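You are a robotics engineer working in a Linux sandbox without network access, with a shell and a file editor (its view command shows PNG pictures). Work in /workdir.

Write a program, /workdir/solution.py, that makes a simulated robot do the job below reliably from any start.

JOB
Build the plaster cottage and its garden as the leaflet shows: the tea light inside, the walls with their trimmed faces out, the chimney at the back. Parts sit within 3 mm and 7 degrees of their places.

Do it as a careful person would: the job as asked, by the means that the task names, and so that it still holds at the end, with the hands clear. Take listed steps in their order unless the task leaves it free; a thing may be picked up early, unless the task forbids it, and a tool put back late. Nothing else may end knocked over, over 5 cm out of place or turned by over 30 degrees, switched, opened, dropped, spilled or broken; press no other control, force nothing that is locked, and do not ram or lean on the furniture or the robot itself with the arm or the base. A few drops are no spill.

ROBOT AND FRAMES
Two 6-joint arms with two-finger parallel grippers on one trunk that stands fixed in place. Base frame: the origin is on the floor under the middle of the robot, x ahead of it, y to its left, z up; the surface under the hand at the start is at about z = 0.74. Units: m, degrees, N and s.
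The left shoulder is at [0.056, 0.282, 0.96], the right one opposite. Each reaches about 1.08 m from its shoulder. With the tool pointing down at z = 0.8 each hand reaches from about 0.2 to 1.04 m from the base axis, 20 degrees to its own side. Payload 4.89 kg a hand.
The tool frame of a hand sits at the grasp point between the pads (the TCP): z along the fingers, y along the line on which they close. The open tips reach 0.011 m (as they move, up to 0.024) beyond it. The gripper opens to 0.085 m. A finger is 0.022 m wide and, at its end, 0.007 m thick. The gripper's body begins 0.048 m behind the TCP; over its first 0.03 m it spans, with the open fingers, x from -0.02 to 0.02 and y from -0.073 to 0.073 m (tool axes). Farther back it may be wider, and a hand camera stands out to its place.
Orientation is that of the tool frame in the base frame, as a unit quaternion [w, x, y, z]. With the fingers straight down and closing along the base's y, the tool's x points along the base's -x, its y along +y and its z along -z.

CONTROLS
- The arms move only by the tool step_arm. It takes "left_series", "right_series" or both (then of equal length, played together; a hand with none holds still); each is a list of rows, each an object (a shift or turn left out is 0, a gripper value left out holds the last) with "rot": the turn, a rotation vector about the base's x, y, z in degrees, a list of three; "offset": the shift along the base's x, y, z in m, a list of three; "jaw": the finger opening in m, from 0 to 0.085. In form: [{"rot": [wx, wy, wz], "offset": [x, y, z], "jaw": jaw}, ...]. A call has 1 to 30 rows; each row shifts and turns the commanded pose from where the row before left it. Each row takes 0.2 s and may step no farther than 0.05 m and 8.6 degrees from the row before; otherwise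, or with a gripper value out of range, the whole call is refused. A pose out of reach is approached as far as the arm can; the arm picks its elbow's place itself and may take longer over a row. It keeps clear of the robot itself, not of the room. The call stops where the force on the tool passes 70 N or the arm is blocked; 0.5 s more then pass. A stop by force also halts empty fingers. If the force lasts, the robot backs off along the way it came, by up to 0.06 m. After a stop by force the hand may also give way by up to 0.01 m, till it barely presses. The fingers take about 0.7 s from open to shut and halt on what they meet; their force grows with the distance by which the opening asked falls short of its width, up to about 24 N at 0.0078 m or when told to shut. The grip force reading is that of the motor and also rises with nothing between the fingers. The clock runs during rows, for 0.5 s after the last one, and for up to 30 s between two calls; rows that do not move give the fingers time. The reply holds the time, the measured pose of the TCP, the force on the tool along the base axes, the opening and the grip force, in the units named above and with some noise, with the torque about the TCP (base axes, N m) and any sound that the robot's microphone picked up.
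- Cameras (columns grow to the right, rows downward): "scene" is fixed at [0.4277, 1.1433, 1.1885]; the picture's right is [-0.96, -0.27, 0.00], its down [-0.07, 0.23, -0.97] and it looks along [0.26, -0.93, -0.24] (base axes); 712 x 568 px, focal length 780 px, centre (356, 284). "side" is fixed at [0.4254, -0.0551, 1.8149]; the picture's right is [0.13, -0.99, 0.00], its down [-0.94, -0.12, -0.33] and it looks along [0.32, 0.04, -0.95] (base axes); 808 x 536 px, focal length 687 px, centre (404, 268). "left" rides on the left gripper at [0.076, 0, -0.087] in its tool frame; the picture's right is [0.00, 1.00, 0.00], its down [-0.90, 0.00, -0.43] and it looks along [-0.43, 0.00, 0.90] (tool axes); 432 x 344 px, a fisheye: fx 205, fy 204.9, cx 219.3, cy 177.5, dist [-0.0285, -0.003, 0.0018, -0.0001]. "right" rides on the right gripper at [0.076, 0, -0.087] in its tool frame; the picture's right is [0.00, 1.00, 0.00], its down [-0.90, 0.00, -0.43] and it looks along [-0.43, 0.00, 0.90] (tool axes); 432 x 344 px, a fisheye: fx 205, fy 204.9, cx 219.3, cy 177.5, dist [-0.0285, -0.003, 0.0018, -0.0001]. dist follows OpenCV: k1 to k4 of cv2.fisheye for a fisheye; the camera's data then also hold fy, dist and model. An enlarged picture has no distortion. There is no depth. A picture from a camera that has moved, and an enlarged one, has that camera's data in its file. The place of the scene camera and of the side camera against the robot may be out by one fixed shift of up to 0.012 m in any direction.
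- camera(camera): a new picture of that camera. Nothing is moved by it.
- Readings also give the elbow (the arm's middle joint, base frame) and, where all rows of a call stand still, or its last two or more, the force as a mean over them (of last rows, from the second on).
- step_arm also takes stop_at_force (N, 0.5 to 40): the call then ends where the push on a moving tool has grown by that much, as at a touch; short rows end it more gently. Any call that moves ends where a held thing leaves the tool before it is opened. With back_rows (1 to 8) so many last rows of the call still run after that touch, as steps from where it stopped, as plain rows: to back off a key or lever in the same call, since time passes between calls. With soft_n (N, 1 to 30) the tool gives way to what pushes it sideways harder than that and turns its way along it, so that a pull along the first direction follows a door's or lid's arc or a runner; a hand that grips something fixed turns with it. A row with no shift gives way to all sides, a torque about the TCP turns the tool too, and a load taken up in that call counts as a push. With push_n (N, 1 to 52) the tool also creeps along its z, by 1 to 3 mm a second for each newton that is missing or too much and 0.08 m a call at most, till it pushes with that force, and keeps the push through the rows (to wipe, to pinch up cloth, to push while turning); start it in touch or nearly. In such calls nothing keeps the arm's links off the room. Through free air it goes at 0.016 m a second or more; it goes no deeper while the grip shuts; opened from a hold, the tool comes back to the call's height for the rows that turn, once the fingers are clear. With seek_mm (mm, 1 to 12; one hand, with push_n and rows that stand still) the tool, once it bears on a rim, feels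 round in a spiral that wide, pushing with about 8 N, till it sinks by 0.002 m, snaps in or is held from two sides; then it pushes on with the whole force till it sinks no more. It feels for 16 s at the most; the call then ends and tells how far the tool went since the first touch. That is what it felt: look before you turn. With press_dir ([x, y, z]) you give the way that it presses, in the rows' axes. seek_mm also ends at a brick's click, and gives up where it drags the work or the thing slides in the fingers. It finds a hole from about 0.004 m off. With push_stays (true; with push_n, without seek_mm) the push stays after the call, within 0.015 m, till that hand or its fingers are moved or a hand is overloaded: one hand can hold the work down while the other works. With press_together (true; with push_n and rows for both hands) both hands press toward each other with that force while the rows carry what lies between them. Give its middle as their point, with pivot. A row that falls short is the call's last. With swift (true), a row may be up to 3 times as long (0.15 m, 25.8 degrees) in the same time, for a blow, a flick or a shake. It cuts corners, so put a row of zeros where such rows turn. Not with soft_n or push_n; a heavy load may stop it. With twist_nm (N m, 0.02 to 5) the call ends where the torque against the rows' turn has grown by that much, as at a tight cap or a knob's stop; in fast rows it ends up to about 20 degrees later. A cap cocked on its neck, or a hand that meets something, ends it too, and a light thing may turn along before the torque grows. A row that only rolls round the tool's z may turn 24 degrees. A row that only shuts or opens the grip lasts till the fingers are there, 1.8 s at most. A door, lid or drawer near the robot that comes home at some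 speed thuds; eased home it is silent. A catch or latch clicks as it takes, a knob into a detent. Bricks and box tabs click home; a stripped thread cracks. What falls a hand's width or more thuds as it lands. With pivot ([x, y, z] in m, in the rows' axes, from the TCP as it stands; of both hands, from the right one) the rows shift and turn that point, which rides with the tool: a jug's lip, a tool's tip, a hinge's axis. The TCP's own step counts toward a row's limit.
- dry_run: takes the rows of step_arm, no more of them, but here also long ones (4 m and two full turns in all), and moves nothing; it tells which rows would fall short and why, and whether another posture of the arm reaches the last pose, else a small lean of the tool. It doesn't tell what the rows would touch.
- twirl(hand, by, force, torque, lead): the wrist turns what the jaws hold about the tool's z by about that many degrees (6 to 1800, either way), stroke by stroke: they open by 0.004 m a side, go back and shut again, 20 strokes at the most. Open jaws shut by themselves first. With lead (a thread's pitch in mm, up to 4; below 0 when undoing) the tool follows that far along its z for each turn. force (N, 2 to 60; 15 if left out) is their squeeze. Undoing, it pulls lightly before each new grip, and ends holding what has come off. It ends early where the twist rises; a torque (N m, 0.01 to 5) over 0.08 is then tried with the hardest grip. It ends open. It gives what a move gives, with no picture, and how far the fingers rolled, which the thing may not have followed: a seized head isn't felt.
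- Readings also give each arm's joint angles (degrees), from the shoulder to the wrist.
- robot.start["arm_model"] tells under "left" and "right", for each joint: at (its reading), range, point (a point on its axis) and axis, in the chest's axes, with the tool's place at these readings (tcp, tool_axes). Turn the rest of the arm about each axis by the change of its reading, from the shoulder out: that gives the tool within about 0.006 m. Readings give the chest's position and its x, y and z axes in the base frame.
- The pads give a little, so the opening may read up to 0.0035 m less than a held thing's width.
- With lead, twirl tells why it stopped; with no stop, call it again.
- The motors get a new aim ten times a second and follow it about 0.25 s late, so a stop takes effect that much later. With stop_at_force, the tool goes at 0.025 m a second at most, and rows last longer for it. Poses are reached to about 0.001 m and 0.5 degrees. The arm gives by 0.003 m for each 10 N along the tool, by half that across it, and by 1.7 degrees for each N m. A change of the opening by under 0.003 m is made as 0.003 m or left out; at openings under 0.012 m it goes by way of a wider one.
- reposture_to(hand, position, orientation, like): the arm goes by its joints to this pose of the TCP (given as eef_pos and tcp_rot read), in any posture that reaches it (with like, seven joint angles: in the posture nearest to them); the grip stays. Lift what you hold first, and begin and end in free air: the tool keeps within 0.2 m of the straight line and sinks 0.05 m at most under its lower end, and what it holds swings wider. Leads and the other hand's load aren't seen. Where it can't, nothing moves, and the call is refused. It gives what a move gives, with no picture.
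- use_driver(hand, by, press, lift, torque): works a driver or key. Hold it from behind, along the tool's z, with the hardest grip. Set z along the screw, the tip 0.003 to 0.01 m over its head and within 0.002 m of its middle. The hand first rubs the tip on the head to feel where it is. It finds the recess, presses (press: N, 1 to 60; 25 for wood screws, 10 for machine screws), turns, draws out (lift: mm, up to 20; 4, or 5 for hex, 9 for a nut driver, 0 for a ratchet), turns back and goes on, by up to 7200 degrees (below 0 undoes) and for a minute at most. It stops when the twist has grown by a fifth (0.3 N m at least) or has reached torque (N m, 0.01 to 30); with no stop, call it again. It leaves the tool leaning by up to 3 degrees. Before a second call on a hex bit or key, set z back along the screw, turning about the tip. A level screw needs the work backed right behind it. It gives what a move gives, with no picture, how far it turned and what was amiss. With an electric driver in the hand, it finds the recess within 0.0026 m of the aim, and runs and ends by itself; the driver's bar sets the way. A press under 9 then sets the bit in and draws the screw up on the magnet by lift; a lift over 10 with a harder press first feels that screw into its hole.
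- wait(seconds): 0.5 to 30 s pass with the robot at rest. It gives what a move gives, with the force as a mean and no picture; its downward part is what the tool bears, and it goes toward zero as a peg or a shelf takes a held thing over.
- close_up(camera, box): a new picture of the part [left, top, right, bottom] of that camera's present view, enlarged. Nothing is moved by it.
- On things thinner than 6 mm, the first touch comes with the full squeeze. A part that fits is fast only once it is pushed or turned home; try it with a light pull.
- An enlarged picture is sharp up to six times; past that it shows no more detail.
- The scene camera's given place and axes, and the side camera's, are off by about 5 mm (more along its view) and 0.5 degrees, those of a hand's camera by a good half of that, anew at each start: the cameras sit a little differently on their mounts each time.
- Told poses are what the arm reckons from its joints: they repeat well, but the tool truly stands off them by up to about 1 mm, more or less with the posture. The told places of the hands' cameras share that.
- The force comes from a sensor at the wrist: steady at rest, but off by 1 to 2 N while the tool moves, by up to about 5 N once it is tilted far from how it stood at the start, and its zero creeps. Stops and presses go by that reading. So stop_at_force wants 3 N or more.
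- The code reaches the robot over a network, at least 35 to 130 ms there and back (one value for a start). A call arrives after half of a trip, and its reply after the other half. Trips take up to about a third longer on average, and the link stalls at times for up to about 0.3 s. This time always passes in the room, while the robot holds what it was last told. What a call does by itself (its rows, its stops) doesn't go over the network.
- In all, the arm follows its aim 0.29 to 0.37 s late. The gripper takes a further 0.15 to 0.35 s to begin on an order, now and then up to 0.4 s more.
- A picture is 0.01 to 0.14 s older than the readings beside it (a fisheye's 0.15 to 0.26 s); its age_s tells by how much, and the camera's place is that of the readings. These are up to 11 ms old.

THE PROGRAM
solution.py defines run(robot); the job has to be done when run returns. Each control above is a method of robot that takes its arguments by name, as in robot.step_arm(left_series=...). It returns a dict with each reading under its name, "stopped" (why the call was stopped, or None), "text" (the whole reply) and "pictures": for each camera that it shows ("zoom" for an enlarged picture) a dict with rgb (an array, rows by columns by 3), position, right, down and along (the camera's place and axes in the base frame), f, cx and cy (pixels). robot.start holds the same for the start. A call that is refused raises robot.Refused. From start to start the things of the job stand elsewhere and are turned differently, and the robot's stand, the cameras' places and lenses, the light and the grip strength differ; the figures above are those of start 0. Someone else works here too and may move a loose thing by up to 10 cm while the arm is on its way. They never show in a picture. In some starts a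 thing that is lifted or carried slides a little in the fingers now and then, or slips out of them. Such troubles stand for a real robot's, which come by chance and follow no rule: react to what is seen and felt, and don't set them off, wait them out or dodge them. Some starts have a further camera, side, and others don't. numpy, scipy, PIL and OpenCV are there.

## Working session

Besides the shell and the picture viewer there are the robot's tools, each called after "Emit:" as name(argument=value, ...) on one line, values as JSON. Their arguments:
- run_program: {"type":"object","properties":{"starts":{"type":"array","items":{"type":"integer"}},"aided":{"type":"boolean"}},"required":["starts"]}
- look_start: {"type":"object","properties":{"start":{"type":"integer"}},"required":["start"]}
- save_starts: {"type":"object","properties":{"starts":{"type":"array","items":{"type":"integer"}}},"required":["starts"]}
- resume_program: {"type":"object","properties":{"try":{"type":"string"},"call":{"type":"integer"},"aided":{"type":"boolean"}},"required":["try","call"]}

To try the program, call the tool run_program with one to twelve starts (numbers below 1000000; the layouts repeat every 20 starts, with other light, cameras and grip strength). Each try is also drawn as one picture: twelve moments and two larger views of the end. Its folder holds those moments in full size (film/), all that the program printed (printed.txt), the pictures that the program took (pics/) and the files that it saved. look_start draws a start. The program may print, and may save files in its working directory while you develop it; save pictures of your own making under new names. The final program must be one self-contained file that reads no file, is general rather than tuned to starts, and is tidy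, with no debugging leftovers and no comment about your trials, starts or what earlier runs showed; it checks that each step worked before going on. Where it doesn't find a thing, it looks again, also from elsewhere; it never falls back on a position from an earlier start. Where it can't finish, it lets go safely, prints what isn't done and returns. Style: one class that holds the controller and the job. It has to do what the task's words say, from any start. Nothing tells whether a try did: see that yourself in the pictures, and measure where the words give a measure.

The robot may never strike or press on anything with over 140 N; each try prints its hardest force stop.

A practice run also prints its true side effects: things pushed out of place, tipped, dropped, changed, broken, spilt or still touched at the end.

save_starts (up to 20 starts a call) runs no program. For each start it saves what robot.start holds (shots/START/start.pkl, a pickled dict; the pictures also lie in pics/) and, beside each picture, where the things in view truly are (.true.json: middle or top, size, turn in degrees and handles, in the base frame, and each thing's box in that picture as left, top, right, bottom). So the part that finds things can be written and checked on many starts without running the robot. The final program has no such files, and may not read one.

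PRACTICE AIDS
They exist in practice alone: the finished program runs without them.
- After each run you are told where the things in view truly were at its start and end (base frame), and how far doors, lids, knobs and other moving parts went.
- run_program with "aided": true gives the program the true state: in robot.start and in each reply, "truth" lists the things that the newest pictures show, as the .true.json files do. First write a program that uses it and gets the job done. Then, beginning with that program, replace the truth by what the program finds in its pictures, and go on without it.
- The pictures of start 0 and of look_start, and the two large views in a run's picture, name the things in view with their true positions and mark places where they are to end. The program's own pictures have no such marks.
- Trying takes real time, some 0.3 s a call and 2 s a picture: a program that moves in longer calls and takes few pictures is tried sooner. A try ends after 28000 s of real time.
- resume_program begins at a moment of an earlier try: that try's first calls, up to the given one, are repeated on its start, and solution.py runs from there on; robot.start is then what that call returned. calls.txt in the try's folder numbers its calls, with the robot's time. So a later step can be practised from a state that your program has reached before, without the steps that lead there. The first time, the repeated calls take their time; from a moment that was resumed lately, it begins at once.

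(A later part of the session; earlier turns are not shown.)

```bash
cd /workdir && cat src/c_vision.py src/d_find.py
```

```text
# ---------------------------------------------------------------- pictures

# Hue (from, to, in degrees) and least saturation of each colour, once the table is made grey.
HUES = {"green": (88, 135, 0.22), "pale green": (60, 140, 0.10), "leaf": (112, 165, 0.30), "lime": (58, 94, 0.45),
        "red": (-22, 19, 0.42), "amber": (22, 58, 0.28), "wood": (18, 66, 0.13), "blue": (185, 240, 0.25)}


def make_view(picture, mount, balance):
    """A picture with its camera's pose; mount corrects the told pose and balance the colour cast."""
    told = np.eye(4)
    told[:3, :3] = Rotation.from_matrix(np.c_[picture["right"], picture["down"], picture["along"]]).as_matrix()
    told[:3, 3] = picture["position"]
    rgb = np.asarray(picture["rgb"], np.float32) * np.asarray(balance, np.float32)
    tones = cv2.GaussianBlur(rgb @ np.float32([[0.3, 1.0, 0.4], [0.5, -1.0, 0.4], [0.2, 0.0, -0.8]]), (0, 0), 0.8)
    slopes = [cv2.Scharr(tones, cv2.CV_32F, *order, scale=1 / 32) for order in ((1, 0), (0, 1))]
    grain = float(np.median(length(np.dstack(slopes))))
    return Record(rgb=rgb, told=told, camera=told @ mount, slopes=slopes, grain=max(grain, 0.35), masks={},
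                  hsv=cv2.cvtColor(cv2.GaussianBlur(rgb, (0, 0), 0.8), cv2.COLOR_RGB2HSV),
                  size=np.array(rgb.shape[1::-1]), focal=np.array([picture["f"], picture.get("fy", picture["f"])]),
                  centre=np.array([picture["cx"], picture["cy"]]) - 0.5,
                  bend=np.array(picture["dist"]) if picture.get("model") == "fisheye" else None)


def bent(angles, bend):
    return angles * np.polyval([*bend[::-1], 1], angles ** 2)


def project(view, points):
    local = carry(invert(view.camera), points)
    if view.bend is None:
        flat = local[..., :2] / np.maximum(local[..., 2:], 1e-4)
    else:
        flat = unit(local[..., :2]) * bent(np.arctan2(length(local[..., :2]), local[..., 2]), view.bend)[..., None]
    return flat * view.focal + view.centre


def rays(view, pixels):
    flat = (np.asarray(pixels, float) - view.centre) / view.focal
    if view.bend is None:
        angles = np.arctan(length(flat))
    else:
        angles = length(flat)
        for _ in range(8):
            angles = angles + length(flat) - bent(angles, view.bend)
    return np.concatenate([unit(flat) * np.sin(angles)[..., None], np.cos(angles)[..., None]], -1) @ view.camera[:3, :3].T


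def on_level(view, pixels, height):
    """Where the rays of the pixels meet a level plane."""
    ways = rays(view, pixels)
    return view.camera[:3, 3] + ways * ((height - view.camera[2, 3]) / np.minimum(ways[..., 2:], -1e-3))


def in_view(view, pixels, border=2):
    return ((pixels > border) & (pixels < view.size - 1 - border)).all(axis=-1)


def read(image, pixels):
    """Values of an image at a table of pixels."""
    return cv2.remap(image, np.asarray(pixels, np.float32), None, cv2.INTER_LINEAR, borderMode=cv2.BORDER_REPLICATE)


def colour_mask(view, colour):
    """From 0 to 1, how well each pixel has the colour."""
    if colour not in view.masks:
        hue, saturation, value = cv2.split(view.hsv)
        if colour.startswith("not "):
            mask = 1 - colour_mask(view, colour[4:])
        elif colour == "dark":
            mask = np.clip((0.55 - value / cv2.dilate(value, np.ones((3, 3)), iterations=20)) / 0.15, 0, 1)
        elif colour == "grey":
            mask = np.clip((0.30 - saturation) / 0.08, 0, 1) * np.clip((value - 55) / 20, 0, 1)
        else:
            low, high, least = HUES[colour]
            inside = (high - low) / 2 - np.abs(wrap(hue - (low + high) / 2, 360))
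            mask = np.clip(inside / 6 + 0.5, 0, 1) * np.clip((saturation / least - 0.75) * 2, 0, 1) * (value > 25)
        view.masks[colour] = mask.astype(np.float32)
    return view.masks[colour]


def covered(eye, points, planes, margin):
    """Which points a convex piece, grown by the margin, hides from the eye."""
    at_point = points @ planes[:, :3].T + planes[:, 3] - margin
    change = (eye - points) @ planes[:, :3].T
    crossing = -at_point / np.where(np.abs(change) < 1e-9, 1e-9, change)
    enter = np.where(change < -1e-9, crossing, 0).max(axis=1)
    leave = np.where(change >= -1e-9, crossing, 1).min(axis=1)
    return enter < np.minimum(leave, 1)


def hidden(eye, points, blockers):
    """Which points lie behind a blocker (pose, solid, margin)."""
    behind, ways = np.zeros(len(points), bool), unit(points - eye)
    for frame, solid, margin in blockers:
        centres = carry(frame, solid.centres) - eye
        close = length(centres) ** 2 - np.maximum(ways @ centres.T, 0) ** 2 < (solid.radii + 2 * abs(margin)) ** 2
        back = invert(frame)
        for k in np.flatnonzero(close.any(axis=0)):
            chosen = np.flatnonzero(close[:, k] & ~behind)
            behind[chosen] = covered(carry(back, eye), carry(back, points[chosen]), solid.planes[k], margin)
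    return behind


def unhidden(view, points, blockers):
    """Which points are in the picture, behind neither the fingers nor a blocker."""
    return in_view(view, project(view, points)) & ~hidden(view.camera[:3, 3], points, (view.fingers, *blockers))


def colour_scores(view, shape, frames, blockers=(), colours=None):
    """For each of the shape's colours and each pose, how well its spots lie on that colour in the picture."""
    frames = np.asarray(frames)
    scores = []
    for colour in colours or shape.marks:
        marks = shape.marks[colour]
        points = marks[:, :3] @ frames[:, :3, :3].transpose(0, 2, 1) + frames[:, None, :3, 3]
        normals = marks[:, 3:] @ frames[:, :3, :3].transpose(0, 2, 1)
        seen = (unit(view.camera[:3, 3] - points) * normals).sum(axis=-1) > 0.15
        seen[seen] = unhidden(view, points[seen], blockers)
        hits = (read(colour_mask(view, colour), project(view, points)) * seen).sum(axis=1)
        scores.append((hits + 0.05) / (seen.sum(axis=1) + 0.1))
    return np.array(scores)


# ---------------------------------------------------------------- fitting a shape to the edges in a picture

INDEPENDENT_SAMPLES = 30
USUAL_SLIDE = np.array([1.1 * MM, 2.6 * MM, 1.2 * DEG])


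def visible_edges(view, shape, frame, blockers, wanted=True):
    """The shape's edge samples that the view shows: their points, pixels and normals in the picture."""
    toward = unit(carry(invert(frame), view.camera[:3, 3]) - shape.points)
    first, second = (toward * shape.first).sum(axis=1), (toward * shape.second).sum(axis=1)
    chosen = np.flatnonzero(np.where(shape.outline_only, first * second < 0, np.maximum(first, second) > 0.03) & wanted)
    own = [(frame, shape.solid, -0.1 * MM)] if len(shape.pieces) > 1 else []
    chosen = chosen[unhidden(view, carry(frame, shape.points[chosen]), [*own, *blockers])]
    points = carry(frame, shape.points[chosen])
    pixels = project(view, points)
    along = project(view, points + shape.directions[chosen] @ frame[:3, :3].T * MM) - pixels
    scale = view.focal[0] * MM / length(points - view.camera[:3, 3])
    keep = length(along) > 0.25 * scale
    return points[keep], pixels[keep], unit(along[keep])[:, ::-1] * [1, -1]


def edge_peaks(view, pixels, normals, reach):
    """Offsets and strengths (0 to 1) of the picture's edges along each normal, one column for each pixel step."""
    steps = np.arange(-reach - 3, reach + 4)
    at = pixels[:, None] + steps[None, :, None] * normals[:, None]
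    beside = normals[:, None, ::-1] * [1.5, -1.5]
    dx, dy = (sum(read(slope, at + k * beside) for k in (-1, 0, 1)) / 3 for slope in view.slopes)
    nx, ny = normals[:, None, :1], normals[:, None, 1:]
    across, along = length(dx * nx + dy * ny), length(dy * nx - dx * ny)
    before, here, after = across[:, 2:-4], across[:, 3:-3], across[:, 4:-2]
    sharp = here - np.minimum(across[:, :-6], across[:, 6:]) - view.grain
    peak = (here >= before) & (here > after) & (here > 2 * along[:, 3:-3]) & (sharp > 0) & in_view(view, at[:, 3:-3])
    offsets = steps[3:-3] + 0.5 * (before - after) / np.minimum(before - 2 * here + after, -1e-6) * peak
    return offsets, np.where(peak, sharp / (np.abs(sharp) + 3 * view.grain), 0)


def motion(view, points, pixels, normals, pivot):
    """Pixels by which each edge sample moves across its edge, for each shift and turn in the pivot's axes."""
    axes = pivot[:3, :3].T
    ways = [np.broadcast_to(axis, points.shape) for axis in axes] + [np.cross(axis, points - pivot[:3, 3]) for axis in axes]
    return np.stack([((project(view, points + 1e-5 * way) - pixels) * normals).sum(axis=1) / 1e-5 for way in ways], axis=1)


def nearest_peaks(offsets, strengths, expected, width):
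    """For each sample the offset of its likeliest edge, and a weight that fades with the distance."""
    weights = strengths * np.exp(-0.5 * ((offsets - expected[:, None]) / width) ** 2)
    best = weights.argmax(axis=1)[:, None]
    return np.take_along_axis(offsets, best, 1)[:, 0], np.take_along_axis(weights, best, 1)[:, 0]


def best_guess(offsets, strengths, moves, spans):
    """Of many changes within the spans, the one that lays most samples on edges."""
    count = min(5000, 25 ** len(spans))
    guesses = np.random.default_rng(0).uniform(-1, 1, (count, len(spans))) * spans
    guesses[0] = 0
    width = max(1.0, 0.7 * float(np.sqrt(((moves * spans) ** 2).sum(axis=1).mean())) / count ** (1 / len(spans)))
    reach = offsets.shape[1] // 2
    worth = np.zeros_like(strengths)
    for step in range(-int(2.5 * width) - 1, int(2.5 * width) + 2):
        worth = np.maximum(worth, np.roll(strengths, step, axis=1) * np.exp(-0.5 * (step / width) ** 2))
    columns = np.clip(np.rint(guesses @ moves.T).astype(int) + reach, 0, 2 * reach)
    scores = worth[np.arange(len(moves)), columns].mean(axis=1) * (1 - 0.03 * ((guesses / spans) ** 2).mean(axis=1))
    return guesses[scores.argmax()], width


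def fit(views, shape, start, spans, blockers=(), pivot=None):
    """The pose near start at which the shape's edges lie on those in the views.

    spans gives how far it may shift and turn along the pivot's axes (upright through the shape if left out);
    a span of 0 locks that freedom. share tells how much of the visible edge was found.
    """
    spans = np.array(spans, float)
    free = spans > 0
    pivot = pose(carry(start, shape.middle)) if pivot is None else pivot
    change = np.zeros(6)
    found = Record(pose=start)
    for scope in (1, 0.3, 0, 0):
        edges = [(view, *visible_edges(view, shape, found.pose, blockers)) for view in views]
        edges = [entry for entry in edges if len(entry[1]) >= 12]
        if not edges:
            return Record(pose=start, share=0.0, count=0, change=np.zeros(6))
        moves = np.vstack([motion(*entry, pivot @ pose(change[:3])) for entry in edges])[:, free]
        reach = int(min(80, np.percentile(np.abs(moves) @ spans[free], 90) * scope)) + 4
        offsets, strengths = np.concatenate([edge_peaks(view, pixels, normals, reach) for view, _, pixels, normals in edges], axis=1)
        step, width = best_guess(offsets, strengths, moves, spans[free] * scope) if scope else (np.zeros(free.sum()), 1.0)
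        prior = np.diag((2 / spans[free]) ** 2) * len(moves) / INDEPENDENT_SAMPLES
        for width in (1.5 * width, width, max(0.9, width / 2), max(0.9, width / 2)):
            target, weights = nearest_peaks(offsets, strengths, moves @ step, width)
            step = np.linalg.solve((moves.T * weights) @ moves + prior, (moves.T * weights) @ target - prior @ change[free])
        change[free] += step
        target, weights = nearest_peaks(offsets, strengths, moves @ step, 1.5)
        found = Record(pose=pivot @ pose(change[:3], change[3:]) @ invert(pivot) @ start, change=change,
                       share=float(np.minimum(weights / 0.5, 1).mean()), count=len(moves))
    return found


def steps_along(profile):
    """Places and strengths (0 to 1) of the sharp steps in a row of colours."""
    slope = length(np.gradient(cv2.GaussianBlur(np.log(profile + 15), (1, 0), 0, sigmaY=0.8), axis=0))
    before, here, after = slope[2:-4], slope[3:-3], slope[4:-2]
    sharp = here - np.maximum(np.minimum(slope[:-6], slope[6:]), np.median(slope))
    peaks = np.flatnonzero((here >= before) & (here > after) & (sharp > 0.35 * here))
    places = peaks + 3 + 0.5 * (before - after)[peaks] / (before - 2 * here + after)[peaks]
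    return places, sharp[peaks] / (sharp[peaks] + 0.012)


def fit_edge_on(view, shape, start, pads):
    """The pose of a panel that may have slid and turned between the pads, seen edge on.

    Its corners show as steps in the colours along its edge, and no other step may lie between them.
    """
    middles = (np.abs(shape.directions[:, 1]) > 0.9) & (np.abs(shape.points[:, 1]) < 0.1 * MM)
    corners = carry(invert(pads), visible_edges(view, shape, start, (), middles)[0])
    eye = carry(invert(pads), view.camera[:3, 3]) * [1, 0, 1]

    def bearings(changes):
        dx, dz, turn = changes.T[..., None]
        x, z = corners[:, 0], corners[:, 2]
        return np.arctan2(x * np.cos(turn) + z * np.sin(turn) + dx - eye[0], z * np.cos(turn) - x * np.sin(turn) + dz - eye[2]) * view.focal[0]

    if len(corners) < 2:
        return Record(pose=start, share=0.0, change=np.zeros(3))
    corners = corners[np.argsort(bearings(np.zeros(3)))]
    known = bearings(np.zeros(3))
    line = np.arange(known[0] - 0.2 * view.focal[0], known[-1] + 0.2 * view.focal[0])
    ways = np.c_[np.sin(line / view.focal[0]), 0 * line, np.cos(line / view.focal[0])]
    strip = eye + (np.interp(line, known, length(corners - eye))[:, None] * ways)[:, None] + box([0], np.linspace(-2.2, 2.2, 11), [0]) * MM
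    places, strengths = steps_along(read(view.rgb, project(view, carry(pads, strip))).mean(axis=1))
    places += line[0]
    fine = np.arange(line[0], line[-1], 0.25)
    worth = (strengths * np.exp(-0.5 * ((fine[:, None] - places) / 1.3) ** 2)).max(axis=1, initial=0)
    passed = np.r_[0, np.cumsum(strengths ** 2)]
    changes = box(np.linspace(-8, 8, 49), np.linspace(-6, 10, 41), np.linspace(-8, 8, 41)) * [MM, MM, DEG]
    at = np.sort(bearings(changes), axis=1)
    strays = np.maximum(passed[np.searchsorted(places, at[:, 1:] - 3)] - passed[np.searchsorted(places, at[:, :-1] + 3)], 0)
    scores = np.interp(at, fine, worth).sum(axis=1) - 0.7 * strays.sum(axis=1) - 0.16 * length(changes / USUAL_SLIDE)
    change = changes[scores.argmax()]
    for _ in range(3):
        at = bearings(change)
        moves = (bearings(change + np.eye(3) * 1e-6) - at).T / 1e-6
        target, weights = nearest_peaks(np.r_[places, 0] - at[:, None], np.r_[strengths, 0], np.zeros(len(at)), 1.5)
        prior = np.diag(0.25 / USUAL_SLIDE ** 2)
        change = change + np.linalg.solve((moves.T * weights) @ moves + prior, (moves.T * weights) @ target - prior @ change)
    return Record(pose=pads @ pose((change[0], 0, change[1]), (0, change[2], 0)) @ invert(pads) @ start, change=change,
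                  share=float(np.minimum(weights / 0.5, 1).mean()))


def calibrate(views, shape, frame, mount, table, blockers):
    """The camera's true seat on its hand, and the shape's pose, from several views of it standing on the table."""
    prior = np.diag(1 / np.array([3 * MM] * 3 + [0.4 * DEG] * 3 + [0.05, 0.05, 1.0 * MM, 1e-6, 1e-6, 0.2]) ** 2)
    sightings = []
    for view in views:
        view.camera = view.told @ mount
        seen = fit([view], shape, frame, [9 * MM, 9 * MM, 5 * MM, 0, 0, 2 * DEG], blockers).pose
        seen = fit([view], shape, seen, [1.5 * MM, 1.5 * MM, 3 * MM, DEG, DEG, DEG / 2], blockers)
        if seen.share > 0.4:
            points, pixels, normals = visible_edges(view, shape, seen.pose, blockers)
            target, weights = nearest_peaks(*edge_peaks(view, pixels, normals, 4), np.zeros(len(points)), 1.0)
            sightings.append((view, carry(invert(seen.pose), points), pixels + normals * target[:, None], normals, weights))
    for _ in range(4 if sightings else 0):
        known = np.r_[mount[:3, 3], turn_between(np.eye(4), mount), 0, 0, frame[2, 3] - table, np.cross(UP, frame[:3, 2])[:2], 0]
        matrix, side = prior.copy(), -prior @ known
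        for view, local, goal, normals, weights in sightings:
            view.camera = view.told @ mount
            points = carry(frame, local)
            pixels = project(view, points)
            moves = np.c_[-motion(view, points, pixels, normals, view.camera), motion(view, points, pixels, normals, pose(frame[:3, 3]))]
            weights = weights * 150 / weights.sum()
            matrix += (moves.T * weights) @ moves
            side += (moves.T * weights) @ ((goal - pixels) * normals).sum(axis=1)
        step = np.linalg.solve(matrix, side)
        mount = mount @ pose(step[:3], step[3:6])
        frame = pose(frame[:3, 3] + step[6:9], step[9:]) @ pose(-frame[:3, 3]) @ frame
    return mount, frame, len(sightings)


def colour_balance(view, table, tint):
    """Gains for red, green and blue that give the table its usual tint."""
    pixels = project(view, box(np.linspace(0.58, 1.0, 22), np.linspace(-0.55, 0.55, 56), [table]))
    colours = read(view.rgb, pixels[in_view(view, pixels, 30)][None])[0]
    colours = colours[(colours.min(axis=1) > 50) & (colours.max(axis=1) < 250)]
    if len(colours) < 50:
        return np.ones(3)
    return tint / np.median(colours / colours[:, 1:2], axis=0)


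# ---------------------------------------------------------------- finding things

# What gives each kind away: a colour, its height (mm) and the least and most area of its patch (mm squared).
CLUES = {"base": ("green", 16, 9000, 60000), "rack": ("wood", 25, 9000, 80000), "leaflet": ("red", 52, 600, 4000),
         "roof": ("red", 40, 3000, 22000), "tree": ("leaf", 42, 400, 2400), "toadstool": ("red", 30, 300, 1500),
         "frog": ("lime", 8, 250, 1500), "light": ("amber", 26, 8, 250), "chimney": ("dark", 25, 30, 400)}
# The least turn after which a kind looks the same again; 0 for round ones.
PERIODS = {"light": 0, "tree": 0, "toadstool": 0, "chimney": 90 * DEG, "rack": 180 * DEG}
STANDING = 5 * DEG
# The tilts (degrees, about its x) at which a kind lies on its side, and others at which it may come to rest.
PANEL_TILTS = ((90, -90), (0, 15, -15, 35, -35, 55, -55, 72, -72, 105, -105))
TILTS = {"door gable": PANEL_TILTS, "heart gable": PANEL_TILTS, "wall": PANEL_TILTS, "fence": PANEL_TILTS,
         "roof": ((), (0, 15, -15)), "chimney": ((85,), (0, 45, 180)), "light": ((90,), (0, 25)),
         "tree": ((93,), (0, 25, 70, 115)), "toadstool": ((76,), (0, 25, 50, 105, 180)), "frog": ((), (0, 25, -25, 180))}


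def period(kind):
    return PERIODS.get(kind, 360 * DEG)


def patches(view, colour, height, least, most):
    """Where patches of the colour with a fitting area lie, taken to be at that height."""
    mask = (colour_mask(view, colour) > 0.5).astype(np.uint8)
    _, _, figures, middles = cv2.connectedComponentsWithStats(mask)
    corners = on_level(view, middles[1:, None] + [(0, 0), (1, 0), (0, 1)], height)
    slant = np.abs(rays(view, middles[1:])[:, 2])
    areas = figures[1:, 4] * length(np.cross(corners[:, 1] - corners[:, 0], corners[:, 2] - corners[:, 0])) * slant
    return corners[(areas > least) & (areas < most) & (slant > 0.3), 0]


def scan(view, shape, colours, anchor, point, yaws, reach):
    """For each yaw the upright pose with the best colours that has the shape's anchor near the point; best first."""
    frames = np.array([shifted(upright(0, 0, 0, yaw) @ pose(-anchor), point) for yaw in yaws])
    for scope in (reach, reach / 3):
        steps = np.linspace(-scope, scope, 7)
        offsets = box(steps, steps, [0])
        tried = np.repeat(frames[:, None], len(offsets), axis=1)
        tried[..., :3, 3] += offsets
        scores = colour_scores(view, shape, tried.reshape(-1, 4, 4), (), colours).mean(axis=0).reshape(len(frames), -1)
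        weights = np.exp((scores - scores.max(axis=1, keepdims=True)) / 0.01)
        frames[:, :3, 3] += weights @ offsets / weights.sum(axis=1, keepdims=True)
    best = scores.max(axis=1)
    return [frames[k] for k in np.argsort(-best) if best[k] > max(0.5, best.max() - 0.1)]


def rate(views, shape, found, blockers):
    """Adds to a fit its merit, from 0 to 1 for edges and colours together, and the part of the shape that is in plain sight."""
    scores = np.mean([colour_scores(view, shape, [found.pose], blockers) for view in views], axis=0)
    found.merit = found.share * (scores.mean() + scores.min()) / 2
    found.whole = np.mean([unhidden(view, carry(found.pose, shape.points[::3]), blockers) for view in views])
    return found


def judge(view, kind, frame, shift, turn, blockers):
    """Fits and rates a thing that may have slid and turned on its level."""
    spans = [shift, shift, 0, 0, 0, turn if period(kind) or tilt_of(frame) > STANDING else 0]
    return rate([view], SHAPES[kind], fit([view], SHAPES[kind], frame, spans, blockers), blockers)


def search(view, kind, table, blockers, wanted):
    """Things of this kind that stand on the table in the view, best first; wanted tells where to consider them."""
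    colour, height, least, most = CLUES[kind]
    shape, results = SHAPES[kind], []
    anchor = np.array([0.125, 0.03, height * MM] if kind == "leaflet" else [0, 0, height * MM])
    step = 30 * DEG if shape.radius < 0.1 else 15 * DEG
    yaws = np.arange(0, period(kind) or step, step)
    colours = [colour] if kind == "roof" else None
    for point in filter(wanted, patches(view, colour, table + height * MM, least * MM ** 2, most * MM ** 2)):
        frames = scan(view, shape, colours, anchor, point, yaws, min(shape.radius / 3, 0.045))
        tries = [judge(view, kind, frame, min(shape.radius / 5, 0.02), step * 0.7, blockers) for frame in frames[:8]]
        results += sorted(tries, key=lambda found: -found.merit)[:1]
    return sorted(results, key=lambda found: -found.merit)


def rack_contents(view, frame, blockers):
    """The rack's pose, turned the right way round, and the kind and fit of the panel in each slot."""
    options = []
    for rack, gables in product((frame, frame @ upright(0, 0, 0, np.pi)), permutations(("door gable", "heart gable"))):
        kinds = (*gables, "wall", "wall", "fence", "fence")
        slots = [rack @ upright(x * MM, y * MM, FLOOR * MM) for _, x, y in RACK_SLOTS]
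        panels = []
        for k, (kind, slot) in enumerate(zip(kinds, slots)):
            others = [(slots[j], SHAPES[kinds[j]].solid, 2 * MM) for j in range(len(slots)) if j != k]
            tries = [judge(view, kind, slot @ upright(0, 0, 0, yaw), 2 * MM, 2 * DEG, blockers + others)
                     for yaw in ((0,) if kind == "fence" else (0, np.pi))]
            panels.append((kind, max(tries, key=lambda found: found.merit)))
        options.append((sum(found.merit for _, found in panels), rack, panels))
    return max(options, key=lambda option: option[0])[1:]


def table_end(view, table):
    """The y of the straight dark step where the table ends on the right, or None."""
    ys = np.arange(-0.45, -1.1, -0.003)
    points = box(np.linspace(0.66, 1.16, 40), ys, [table])
    brightness = np.log(read(view.rgb, project(view, points).reshape(40, -1, 2)).mean(axis=2) + 10)
    seen = unhidden(view, points, ()).reshape(40, -1)
    steps = np.median((brightness[:, :-4] - brightness[:, 4:]) * (seen[:, :-4] & seen[:, 4:]), axis=0)
    return ys[steps.argmax() + 2] if steps.max() > 0.06 else None


# ---------------------------------------------------------------- finding a part that has fallen

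HUNT_RADIUS, HUNT_PIXEL, HUNT_BORDER, DIRECTIONS = 0.12, 1.2 * MM, 56, 8


def tipped(kind, tilt):
    """The pose of a part that rests on the origin, tilted by so many degrees."""
    frame = pose(turn=(tilt * DEG, 0, 0))
    return shifted(frame, -np.r_[carry(frame, SHAPES[kind].middle)[:2], carry(frame, SHAPES[kind].corners)[:, 2].min()])


def plumb_view(view, centre):
    """The view as a camera in the same place would take it straight down, framing the hunt round the centre."""
    half, offset = round(HUNT_RADIUS / HUNT_PIXEL) + HUNT_BORDER, (view.camera[:3, 3] - centre) / HUNT_PIXEL
    steps = np.arange(-half, half + 1) * HUNT_PIXEL
    rgb = read(view.rgb, project(view, centre + steps[:, None, None] * X + steps[None, :, None] * Y))
    plumb = make_view({"rgb": rgb, "position": view.camera[:3, 3], "right": Y, "down": X, "along": -UP, "f": offset[2],
                       "cx": half + 0.5 + offset[1], "cy": half + 0.5 + offset[0]}, np.eye(4), 1)
    plumb.fingers = view.fingers
    return plumb


def edge_map(view, angle):
    """From 0 to 1, how near each pixel lies to an edge whose normal has this angle."""
    dx, dy = view.slopes
    across, along = length(dx * np.cos(angle) + dy * np.sin(angle)), length(dy * np.cos(angle) - dx * np.sin(angle))
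    strength = np.maximum(across - 2 * view.grain, 0) / (across + 3 * view.grain) * (across > 2.5 * along)
    return cv2.GaussianBlur(cv2.dilate(strength, np.ones((3, 3))), (0, 0), 1.2)


def likely_poses(view, kind, centre, blockers, count=24):
    """Distinct poses round the centre, of any tilt, at which a part would give edges and colours like those in the view."""
    shape, view = SHAPES[kind], plumb_view(view, centre + UP * 0.02)
    pixels = np.dstack(np.meshgrid(*map(np.arange, view.size))).reshape(-1, 2)
    free = unhidden(view, on_level(view, pixels, centre[2] + 0.02), blockers).reshape(view.size)
    maps = [edge_map(view, k * np.pi / DIRECTIONS) for k in range(DIRECTIONS)] + [colour_mask(view, colour) for colour in shape.marks]
    span = len(free) - 2 * HUNT_BORDER
    windows = np.lib.stride_tricks.sliding_window_view(np.float32(maps) * free, (span, span), axis=(1, 2))[..., ::2, ::2]

    def response(layers, pixels):
        columns, rows = np.clip(np.rint(pixels).astype(int) - span // 2, 0, 2 * HUNT_BORDER).T
        return windows[layers, rows, columns].mean(axis=0)

    tries = []
    for tilt in sum(TILTS[kind], ()):
        for yaw in np.arange(0, (2 * np.pi if tilt % 180 else period(kind)) or DEG, 5 * MM / shape.radius):
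            frame = upright(*centre + UP * FLOOR * MM, yaw) @ tipped(kind, tilt)
            _, pixels, normals = visible_edges(view, shape, frame, ())
            every = slice(0, None, len(pixels) // 100 + 1)
            layers = np.rint(np.arctan2(normals[:, 1], normals[:, 0]) * DIRECTIONS / np.pi).astype(int) % DIRECTIONS
            scores = response(layers[every], pixels[every])
            for layer, marks in enumerate(shape.marks.values(), DIRECTIONS):
                points = carry(frame, marks[:, :3])
                facing = (unit(view.camera[:3, 3] - points) * (marks[:, 3:] @ frame[:3, :3].T)).sum(axis=1) > 0.3
                scores *= 0.5 + 0.5 * response(layer, project(view, points[facing][:30])) if facing.any() else 0.9
            row, column = np.unravel_index(scores.argmax(), scores.shape)
            middle = carry(frame, shape.middle)
            found = on_level(view, project(view, middle) + 2 * np.array([column, row]) - span // 2, middle[2])
            tries.append((scores.max(), shifted(frame, found - middle)))
    chosen = []
    for _, frame in sorted(tries, key=lambda entry: -entry[0]):
        corners = carry(frame, shape.corners)
        if len(chosen) < count and all(length(corners - carry(other, shape.corners)).mean() > shape.radius / 5 for other in chosen):
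            chosen.append(frame)
    return chosen


def hunt(views, kind, frames, blockers):
    """The best fit to all the views of a part that is free to shift and turn from any of these poses."""
    shape, results = SHAPES[kind], []
    for frame in frames:
        middle = carry(frame, shape.middle)
        ray = unit(views[0].camera[:3, 3] - middle)
        frame = fit(views, shape, frame, [2 * MM, 2 * MM, 14 * MM, 0, 0, 0], blockers, pose(middle, np.cross(UP, ray))).pose
        spans = [3 * MM] * 3 + [12 * DEG, 12 * DEG, 12 * DEG * bool(period(kind))]
        found = rate(views, shape, fit(views, shape, frame, spans, blockers, frame @ pose(shape.middle)), blockers)
        found.merit *= min(1.0, found.whole / 0.7)
        results.append(found)
    return max(results, key=lambda found: found.merit)


def squared_up(kind, frame, table):
    """A fitted pose with its x made level where the part's symmetry allows, and plumb on a known level where it nearly is."""
    if tilt_of(frame) > STANDING:
        turns = np.arange(0, 2 * np.pi, period(kind) or DEG / 2)
        return min((frame @ upright(0, 0, 0, turn) for turn in turns), key=lambda turned: -turned[2, 1])
    levels = table + np.array([0, PLATE, *(place[3] for place in PLACES.values() if place[0] == kind)]) * MM
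    level = levels[np.abs(levels - frame[2, 3]).argmin()]
    middle = carry(frame, SHAPES[kind].middle)
    return upright(*middle[:2], level if abs(level - frame[2, 3]) < 3 * MM else frame[2, 3], heading(frame)) @ pose(-SHAPES[kind].middle * (X + Y))
```

```bash
cd /workdir && cat src/e_arm.py src/f_plan.py src/h_robot.py
```

```text
# ---------------------------------------------------------------- the arms and the room around them

SHOULDERS = {"right": np.array([0.06, -0.42, 0.96]), "left": np.array([0.06, 0.42, 0.96])}
UPPER_ARM, FOREARM, WRIST_ASIDE, WRIST_AHEAD, HAND_LENGTH = 0.425, 0.392, 0.134, 0.1, 0.242
LINK_RADIUS, MOST_ROLL, MOST_TILT, LEAST_SPARE = 0.06, 168 * DEG, 56 * DEG, 5 * MM
ROW_SHIFT, ROW_TURN, ROWS_A_CALL = 0.045, 8.2 * DEG, 30


def wrist_axes(hand, positions, along):
    """The wrist's centre, the axis that leads to it, and the normal of the arm's plane toward the outside."""
    side = np.sign(SHOULDERS[hand][1])
    wrist = positions - HAND_LENGTH * along
    out = wrist - SHOULDERS[hand]
    bearing = np.arctan2(out[..., 1], out[..., 0]) + side * np.arcsin(np.minimum(WRIST_ASIDE / length(out[..., :2]), 1))
    across = np.stack([-np.sin(bearing), np.cos(bearing), np.zeros_like(bearing)], axis=-1)
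    return wrist, unit(np.cross(along, across)), side * across


def posture(hand, tools):
    """For tool poses: the reach to spare, the last joint's roll, the tool's tilt and points along the links."""
    along, facing = tools[..., :3, 2], -tools[..., :3, 0]
    wrist, ahead, outward = wrist_axes(hand, tools[..., :3, 3], along)
    bend = wrist - WRIST_AHEAD * ahead
    end = bend + WRIST_ASIDE * outward
    span = length(end - SHOULDERS[hand])[..., None]
    way = (end - SHOULDERS[hand]) / span
    foot = np.minimum((span ** 2 + UPPER_ARM ** 2 - FOREARM ** 2) / (2 * span), UPPER_ARM)
    elbow = SHOULDERS[hand] + foot * way + np.sqrt(UPPER_ARM ** 2 - foot ** 2) * unit(UP - way * way[..., 2:])
    return Record(spare=UPPER_ARM + FOREARM - span[..., 0], tilt=np.arccos(np.clip(-along[..., 2], -1, 1)),
                  roll=np.arctan2((facing * np.cross(along, ahead)).sum(axis=-1), (facing * ahead).sum(axis=-1)),
                  links=np.stack([wrist, bend, end, (2 * end + elbow) / 3, (end + 2 * elbow) / 3, elbow], axis=-2))


def strain(hand, tools):
    """How awkward tool poses are for the arm; endless where it can't take them."""
    arm = posture(hand, tools)
    cost = (arm.tilt / (22 * DEG)) ** 2 + (0.015 / np.maximum(arm.spare, 1e-6)) ** 2 + (arm.roll / (170 * DEG)) ** 2
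    return np.where((arm.spare > LEAST_SPARE) & (np.abs(arm.roll) < MOST_ROLL) & (arm.tilt < MOST_TILT), cost, np.inf)


def within_reach(hand, tool, spare=0.015):
    """The pose, drawn level toward the shoulder as far as the arm needs."""
    inward = unit((SHOULDERS[hand] - tool[:3, 3]) * [1, 1, 0]) * 3 * MM
    for _ in range(120):
        if posture(hand, tool).spare >= spare:
            break
        tool = shifted(tool, inward)
    return tool


def between(hand, start, end, step=ROW_SHIFT):
    """Poses on a straight line, a row apart, that roll the way round which the last joint allows."""
    rolls = posture(hand, np.array([start, end])).roll
    count = max(1, int(np.ceil(length(end[:3, 3] - start[:3, 3]) / step)))
    while True:
        shares = np.linspace(0, 1, count + 1)[:, None]
        positions, along = (start[:3, k] + shares * (end[:3, k] - start[:3, k]) for k in (3, 2))
        along, roll = unit(along), rolls[0] + shares * (rolls[1] - rolls[0])
        ahead = wrist_axes(hand, positions, along)[1]
        facing = np.cos(roll) * ahead + np.sin(roll) * np.cross(along, ahead)
        tools = np.tile(np.eye(4), (count + 1, 1, 1))
        tools[:, :3] = np.stack([-facing, np.cross(facing, along), along, positions], axis=-1)
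        widest = Rotation.from_matrix(tools[1:, :3, :3] @ tools[:-1, :3, :3].transpose(0, 2, 1)).magnitude().max()
        if widest <= ROW_TURN:
            return list(tools[1:])
        count = max(count + 1, int(count * widest / ROW_TURN))


def make_obstacle(corners):
    """A convex piece together with all that lies under it, so that the way up from a clear pose is clear too."""
    corners = np.vstack([corners, corners * [1, 1, 0]])
    return Record(planes=hull_planes(corners), low=corners.min(axis=0), high=corners.max(axis=0))


def clearance(points, obstacles, limit):
    """The least distance between points and obstacles, up to the limit."""
    least, low, high = limit, points.min(axis=0) - limit, points.max(axis=0) + limit
    for obstacle in obstacles:
        if (obstacle.low < high).all() and (obstacle.high > low).all():
            near = points[((points > obstacle.low - limit) & (points < obstacle.high + limit)).all(axis=1)]
            least = min(least, outside(obstacle.planes, near).min(initial=limit))
    return least


def room_for(hand, tools, skin, obstacles, limit=0.03):
    """The least clearance of the arm's links and of points that ride on the tool, over all these poses."""
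    tools = np.reshape(tools, (-1, 4, 4))
    points = skin @ tools[:, :3, :3].transpose(0, 2, 1) + tools[:, None, :3, 3]
    links = posture(hand, tools).links.reshape(-1, 3)
    return min(clearance(points.reshape(-1, 3), obstacles, limit), clearance(links, obstacles, limit + LINK_RADIUS) - LINK_RADIUS)


def aimed_at(target, yaw, tilt, distance, off_axis=16 * DEG):
    """The tool pose whose camera sees the target from that distance, along a ray tilted from the vertical."""
    tool = pointing_down(yaw, tilt - off_axis)
    return shifted(tool, target - carry(tool, CAMERA_PLACE + distance * np.array([-np.sin(off_axis), 0, np.cos(off_axis)])))


# ---------------------------------------------------------------- choosing grips

# Ways to take each kind: the point between the pads (mm), the turn of the line on which they close (degrees from y),
# the width, how far the tips reach past the point and how far the pads may sit to one side (mm), and a handicap.
GABLE_GRIPS = [((0, 0, 66), 0, 10, 14, 0, 0), ((20, 0, 56), 0, 10, 12, 0, 0.4), ((-20, 0, 56), 0, 10, 12, 0, 0.4)]
GRIPS = {
    "door gable": GABLE_GRIPS,
    "heart gable": GABLE_GRIPS,
    "wall": [((0, 0, 42), 0, 10, 11, 0, 0), ((16, 0, 44), 0, 10, 11, 0, 0.4), ((-16, 0, 44), 0, 10, 11, 0, 0.4)],
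    "fence": [((0, 0, 26), 0, 8, 10, 0, 0), ((13, 0, 26), 0, 8, 10, 0, 0.4), ((-13, 0, 26), 0, 8, 10, 0, 0.4),
              ((0, 0, 26), 90, 61, 8, 3, 2)],
    "roof": [((0, 0, 64), 90, 22, 8, 4, 0), ((0, 18, 64), 90, 22, 8, 4, 1), ((0, -18, 64), 90, 22, 8, 4, 1)],
    "chimney": [((0, 0, 25), 0, 24.8, 8, 4, 0)],
    "light": [((0, 0, 14.5), 0, 35.5, 4.5, 6, 0)],
    "tree": [((0, 0, 42), 0, 32, 8, 5, 0)],
    "toadstool": [((0, 0, 24), 0, 32, 7, 5, 0)],
    "frog": [((0, 2.75, 6.5), 0, 28, 3, 2, 0), ((0, 0, 6.5), 90, 38.2, 3, 6.5, 1.5)],
}
# Further ways to take a part that has fallen over: the height of the point on it, the line on which the pads close, the width.
LOW_GRIPS = {"door gable": [(42, X, 80)], "heart gable": [(42, X, 80)], "wall": [(30, X, 68), (28, UP, 56)],
             "fence": [(22, X, 61), (19.5, UP, 39)], "roof": [], "chimney": [(25, X, 24.8)], "light": [(11, X, 35.5)],
             "tree": [(40, X, 32)], "toadstool": [(24, X, 32)], "frog": [(5, X, 38.2)]}
LOW_DEPTHS, MOST_CANT = (1, 2, 3.2, 6), 20 * DEG
LEANS = (0, *(sign * lean for lean in (5, 10, 16, 22, 28, 35, 42, 50) for sign in (1, -1)))
# A roof that no square grip reaches is fetched nearer with the pads canted on its ridge.
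CANTS = {"roof": (0, 6, -6, 11, -11, 16, -16)}
PLAY, LEAST_ROOM, HOVER = 9 * MM, 1.2 * MM, 45 * MM
CHANGE_OF_HANDS, RELAY = 0.4, 5.0
# For each sort of seat, in mm: how far over it a part begins to enter, under which height it is surely in,
# and how widely the hand may feel round for it.
FITS = {"slot": (8, 5.5, 4), "wall": (8, 5.5, 2), "chimney": (9, 6.5, 4), "roof": (14, 6, 0), "frog": (4, 10, 0), "table": (0, 10, 0)}


def make_spot(support, seat, sort, place=None):
    entry, home, seek = FITS.get(sort, FITS["slot"])
    return Record(support=support, seat=seat, place=place, entry=entry * MM, home=home * MM, seek=seek)


def symmetries(kind):
    return [upright(0, 0, 0, yaw) for yaw in np.arange(0, 359 * DEG, period(kind) or 15 * DEG)]


@lru_cache(maxsize=None)
def usual_grips(kind):
    """Every grip that suits a standing part of a kind, with the tool's pose in the part's axes."""
    own = [make_obstacle(piece + UP) for piece in SHAPES[kind].pieces]
    grips = []
    for (point, axis, width, depth, aside, handicap), cant in product(GRIPS[kind], CANTS.get(kind, [0])):
        point, width, depth = np.array(point) * MM, width * MM, depth * MM
        opening = width + PLAY + abs(cant) * 0.5 * MM
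        yaws = (axis, axis + 180) if period(kind) > np.pi else (axis,)
        for yaw, lean, side in product(yaws, LEANS, [0] if cant else {0, aside, -aside}):
            tool = upright(*point, yaw * DEG) @ pose(turn=(cant * DEG, 0, 0)) @ pointing_down(0, lean * DEG)
            tool = tool @ pose((side * MM, 0, depth - tip_reach(width)))
            too_low = max(0.0, point[2] - depth - carry(tool, gripper(width).skin)[:, 2].min() - abs(cant) * 0.3 * MM)
            tool = shifted(tool, UP * too_low)
            if too_low < 0.4 * depth and clearance(carry(shifted(tool, UP), gripper(opening).skin), own, 0.01) > LEAST_ROOM:
                cost = handicap + 0.3 * bool(side) + 2 * too_low / depth + abs(cant)
                grips += [Record(tool=turn @ tool, width=width, opening=opening, handicap=cost, canted=bool(cant))
                          for turn in symmetries(kind)]
    return grips


def grips_for(kind, frame):
    """The usual grips, and for a fallen part those from above with the pads' lowest corner a little under the point."""
    grips = list(usual_grips(kind))
    for (height, axis, width), sign, lean, depth in product(LOW_GRIPS[kind] * int(tilt_of(frame) > STANDING), (1, -1), LEANS, LOW_DEPTHS):
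        across, width = frame[:3, :3] @ axis * sign, width * MM
        point = upright(*carry(frame, UP * height * MM), np.arctan2(-across[0], across[1])) @ pose(turn=X * np.arcsin(across[2]))
        tool = pointing_down(0, lean * DEG)
        pad = carry(tool, gripper_pieces(width)[0])
        lowest = pad[:, 2].min()
        tool = shifted(tool, (-pad[pad[:, 2] < lowest + 8 * MM, 0].mean(), 0, -lowest - depth * MM))
        grips.append(Record(tool=invert(frame) @ point @ tool, width=width, opening=min(width + PLAY, WIDEST),
                            handicap=2 / depth, canted=False))
    return grips


def crowding(scene, hand, frame, grip):
    """The cost of the tight fit among the scene's obstacles when the part is gripped at this pose."""
    tool = frame @ grip.tool
    key = (hand, grip.opening, (np.round(tool, 4) + 0.0).tobytes())
    if key not in scene.known:
        room = room_for(hand, tool, np.vstack([gripper(grip.width).skin, gripper(grip.opening).skin]), scene.obstacles, 0.015)
        scene.known[key] = (3 * MM / room) ** 2 if room > LEAST_ROOM else np.inf
    return scene.known[key]


def best_move(scene, start, spots, limit, grips=None, hands=HANDS):
    """The cheapest hand, grip and spot for taking the part from start, if any costs less than the limit."""
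    grips, best = grips or grips_for(scene.kind, start), None
    grips = [grip for grip in grips if abs((start @ grip.tool)[2, 1]) < np.sin(MOST_CANT) and not (grip.canted and spots[0].place)]
    if not grips:
        return None
    seats = [(spot, spot.seat @ turn) for spot in spots for turn in symmetries(scene.kind)]
    frames = np.array([start] + [spot.support.pose @ seat for spot, seat in seats])
    tools = frames[:, None] @ np.array([grip.tool for grip in grips])
    usable = (np.abs(tools[..., 2, 1]) < np.sin(MOST_CANT)) & (tools[..., 2, 2] < -np.cos(MOST_TILT))
    usable &= usable[0]
    for hand in hands:
        strains = np.full(usable.shape, np.inf)
        strains[usable] = np.maximum(strain(hand, tools[usable]), strain(hand, shifted(tools[usable], UP * HOVER)) / 2)
        bounds = strains[0] + strains[1:] + [grip.handicap for grip in grips] + CHANGE_OF_HANDS * (hand != scene.hand)
        for j, k in zip(*np.unravel_index(np.argsort(bounds, axis=None), bounds.shape)):
            if not bounds[j, k] < limit:
                break
            cost = bounds[j, k] + crowding(scene, hand, start, grips[k])
            if cost < limit:
                cost += crowding(scene, hand, frames[j + 1], grips[k])
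            if cost < limit:
                best, limit = Record(hand=hand, grip=grips[k], spot=seats[j][0], seat=seats[j][1], cost=cost), cost
    return best


def first_move(scene, start, goals, rests):
    """The move to one of the goals, or to one of the resting spots where two moves are much easier than one."""
    best, grips = best_move(scene, start, goals, np.inf), grips_for(scene.kind, start)
    limit = (best.cost if best else 200) - RELAY
    for rest in rests if limit > 0 else ():
        first = best_move(scene, start, [rest], limit, grips)
        second = first and best_move(scene, rest.support.pose @ first.seat, goals, limit - first.cost)
        if second:
            best, limit = first, first.cost + second.cost
            best.cost = limit + RELAY
    return best


# ---------------------------------------------------------------- the controller and the job

TABLE, TABLE_TINT = 0.74, np.array([0.93, 1.0, 1.05])
NEAREST_WALL = -0.55
TRAVEL_LEVEL = 0.125
PARKS = {"right": (0.36, -0.33, 1.05), "left": (0.33, 0.48, 1.05)}
TILES = [(0.93, -0.28), (0.93, -0.5), (0.93, -0.72), (0.67, -0.72), (0.67, -0.5), (0.67, -0.28), (0.67, -0.05), (0.93, -0.05),
         (0.93, 0.18), (0.67, 0.18)]
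TILE_RADIUS = 0.175
FROM_ABOVE, FROM_ASIDE, FROM_ELSEWHERE = (16, 26, 36, 46), (36, 44), (4, 22, 30, 42)
KIT = ("leaflet", "base", "rack", "roof", "tree", "tree", "toadstool", "frog", "light", "chimney")
FURNISHINGS = ("leaflet", "base", "rack")
SURE, LIKELY = 0.5, 0.3
TOUCH, DRIFT_GAIN = 4.0, 0.25
TRIAL_LEANS = [(0, 0), (0.12, 0.12), (-0.12, -0.12), (-0.12, 0.12), (0.12, -0.12)]
GRAZE, SQUEEZE, FIRM, APPROACH = 0.6 * MM, 4 * MM, 22.0, 12 * MM
BETWEEN_GABLES = 60 * MM
NUDGES = (0, 1.2, -1.2, 0, 2.4, -2.4)
MOVES, ATTEMPTS = 6, 7


class Setback(Exception):
    """A step didn't work out."""


class CottageBuilder:
    def __init__(self, robot):
        self.robot, self.readings = robot, robot.start
        self.hands = {}
        for name in HANDS:
            lens, tool = make_view(robot.start["pictures"][name], np.eye(4), 1), self.tool(name)
            self.hands[name] = Record(name=name, aim=tool, opening=WIDEST, lens=lens, seat=invert(tool) @ lens.told,
                                      mount=np.eye(4), balance=colour_balance(lens, TABLE, TABLE_TINT), calibrated=False)
        self.hand = None
        self.load = None
        self.things = []
        self.table = Record(pose=upright(0, 0, TABLE), place=None, front=np.inf)
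        for kind in KIT:
            self.add(kind)
        self.leaflet, self.base, self.rack = self.things[:3]
        self.wall = min(NEAREST_WALL, posture("right", self.tool("right")).links[:, 1].min() - LINK_RADIUS - 0.025)

    # ------------------------------------------------------------ what is known of the things

    def add(self, kind, frame=None, support=None):
        thing = Record(kind=kind, shape=SHAPES[kind], pose=None, support=support, place=None, lost=True, obstacles=[])
        self.things.append(thing)
        if frame is not None:
            self.settle(thing, frame)

    def settle(self, thing, frame):
        """Notes a thing's pose; what stands on it goes with it."""
        for other in self.things:
            if other.support is thing:
                self.settle(other, frame @ invert(thing.pose) @ other.pose)
        if thing.pose is None:
            self.table.front = min(self.table.front, carry(frame, thing.shape.corners)[:, 0].min())
        touchable = UP * 2 * MM * (thing.kind == "base")
        thing.pose, thing.lost = frame, False
        thing.obstacles = [make_obstacle(carry(frame, piece) - touchable) for piece in thing.shape.pieces]

    def miss(self, thing):
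        """Notes that a thing has to be found again, and returns the setback that this is."""
        thing.lost, thing.support, thing.place, thing.obstacles = True, None, None, []
        return Setback(f"the {thing.kind} isn't where it was")

    def obstacles(self, but=None):
        room = [box((0, 2), (-2, 2), [TABLE]), box((-1, 2), (-2, self.wall), [3])]
        standing = [thing for thing in self.things if thing is not but]
        if self.load:
            standing = [thing for thing in standing if thing is not self.load.part and thing.support is not self.load.part]
        return [make_obstacle(piece) for piece in room] + [piece for thing in standing for piece in thing.obstacles]

    def blockers(self, but=None):
        """What may hide a thing: all the others whose poses are sure."""
        return [(thing.pose, thing.shape.solid, 1.5 * MM) for thing in self.things
                if thing is not but and not thing.lost and not (thing.support and thing.support.lost)]

    # ------------------------------------------------------------ moving

    def tool(self, name=None):
        name = name or self.hand.name
        w, x, y, z = self.readings[name + "_tcp_rot"]
        return pose(self.readings[name + "_eef_pos"], Rotation.from_quat([x, y, z, w]).as_rotvec())

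    def gap(self):
        return self.readings[self.hand.name + "_gripper_width"]

    def play(self, tools, **options):
        """Sends one row for each pose; False if the robot stopped on the way."""
        rows = [{"offset": (end - start)[:3, 3].tolist(), "rot": (turn_between(start, end) / DEG).tolist(), "jaw": self.hand.opening}
                for start, end in zip([self.hand.aim, *tools], tools)]
        self.hand.aim = tools[-1]
        for first in range(0, len(rows), ROWS_A_CALL):
            self.readings = self.robot.step_arm(**{self.hand.name + "_series": rows[first:first + ROWS_A_CALL]}, **options)
            if self.readings["stopped"]:
                self.hand.aim = self.tool()
                return False
        return True

    def near(self, goal):
        return length((goal - self.tool())[:3, 3]) < 2 * MM and length(turn_between(self.tool(), goal)) < DEG

    def go(self, *stops, step=ROW_SHIFT):
        """Moves through free air by way of these poses and comes to rest at the last."""
        for _ in range(3):
            tools = [self.hand.aim]
            for stop in stops:
                tools += between(self.hand.name, tools[-1], stop, step)
            if not self.play(tools[1:] + [stops[-1]]):
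                raise Setback("the arm was " + self.readings["stopped"])
            for _ in range(4):
                if self.near(stops[-1]):
                    self.hand.aim = blend(self.hand.aim, self.tool(), DRIFT_GAIN)
                    return
                self.readings = self.robot.wait(seconds=0.5)
            self.hand.aim, stops = self.tool(), stops[-1:]
        raise Setback("the arm fell short")

    def line_up(self, goal, point):
        """Puts a point that rides with the tool closely over where the goal has it.

        The joints move in small jumps, so slightly different leans about that point are tried.
        """
        for k, lean in enumerate(TRIAL_LEANS):
            self.go(goal @ pose(point) @ pose(turn=(*np.radians(lean), 0)) @ pose(-point), step=0.01)
            if length((carry(self.tool(), point) - carry(goal, point))[:2]) < (0.35 + 0.07 * k) * MM:
                break

    def feel(self, offset, step):
        """Moves slowly by the offset; False if something is met on the way."""
        start, way = self.hand.aim, unit(offset)
        free = self.play(between(self.hand.name, start, shifted(start, offset), step), stop_at_force=TOUCH)
        if not free:
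            self.hand.aim = shifted(start, way * (way @ (self.tool() - start)[:3, 3]))
        return free

    def set_fingers(self, opening):
        self.hand.opening = opening
        self.play([self.hand.aim])

    def cargo(self):
        """Points on the hand and on what it holds, in the tool's axes."""
        if self.load is None:
            return gripper(self.hand.opening).skin
        shape = self.load.part.shape
        return np.vstack([gripper(self.load.grip.width).skin, carry(self.load.held, np.vstack([shape.corners, shape.points]))])

    def aloft(self, tool, level=TRAVEL_LEVEL):
        """The pose, raised till the hand and its load are at that level over the table, and within reach."""
        lowest = carry(tool, self.cargo())[:, 2].min()
        return within_reach(self.hand.name, shifted(tool, UP * max(0.0, TABLE + level - lowest)))

    def above(self, tool, least):
        """The nearest pose over this one, at least so much higher, where the hand and its load are well clear."""
        skin, obstacles = self.cargo() if self.load else np.vstack([self.cargo(), gripper(WIDEST).skin]), self.obstacles()
        for lift in np.arange(least, 0.16, 0.01):
            raised = within_reach(self.hand.name, shifted(tool, way_up(tool) * lift), LEAST_SPARE)
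            if clearance(carry(raised, skin), obstacles, 0.02) > 0.011:
                break
        return raised

    def berth(self, tool):
        """The pose, or one a little to its side from which the load passes its neighbours better on the way up or down."""
        points, obstacles = carry(tool, self.cargo()), self.obstacles()
        offsets = np.vstack([np.zeros(3), post(oval(0, 0, 7 * MM, count=8), [0])])
        best = max(offsets, key=lambda offset: clearance(points + offset, obstacles, 6 * MM) - 0.3 * length(offset))
        return within_reach(self.hand.name, shifted(tool, best), LEAST_SPARE)

    def rise(self):
        """Lifts the hand, and its load, clear of all that is near."""
        lifted = shifted(self.hand.aim, way_up(self.hand.aim) * 0.014)
        stops = [within_reach(self.hand.name, lifted, LEAST_SPARE)]
        if self.load and not np.allclose(self.berth(lifted), stops[0]):
            stops.append(self.berth(lifted))
        self.go(*stops, self.above(stops[-1], 0.008), step=0.014)

    def travel(self, goal):
        """Moves to a pose in free air, over the top of everything unless it is close by."""
        name, start, skin, obstacles = self.hand.name, self.hand.aim, self.cargo(), self.obstacles()
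        levels = (0, TRAVEL_LEVEL, 0.18, 0.24, 0.3)[int(length((goal - start)[:2, 3]) > 0.08):]
        wanted = min(0.02, room_for(name, [start, goal], skin, obstacles) - 2 * MM)
        for inward, level in product((0, 0.12), levels):
            first, last = self.aloft(start, level), self.aloft(goal, level)
            drawn = [shifted(tool, unit(-tool[:3, 3] * [1, 1, 0]) * inward) for tool in (first, last) if inward]
            stops = [start, first, *drawn, last, goal]
            stops = [start] + [stop for before, stop in zip(stops, stops[1:]) if not np.allclose(before, stop)]
            tools = np.array([start] + [tool for pair in zip(stops, stops[1:]) for tool in between(name, *pair, 0.015)])
            if posture(name, tools).spare.min() > LEAST_SPARE / 2 and room_for(name, tools, skin, obstacles) >= wanted:
                return self.go(*stops[1:] or [goal])
        raise Setback("no clear way for the hand")

    def park(self):
        self.hand.opening = WIDEST
        self.travel(shifted(pointing_down(), PARKS[self.hand.name]))

    def use(self, name):
        """Makes this the working hand, with the other one out of its way."""
        if self.hand is None:
            self.hand = self.hands[HANDS[1 - HANDS.index(name)]]
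        if self.hand.name != name:
            self.park()
            self.hand = self.hands[name]
```

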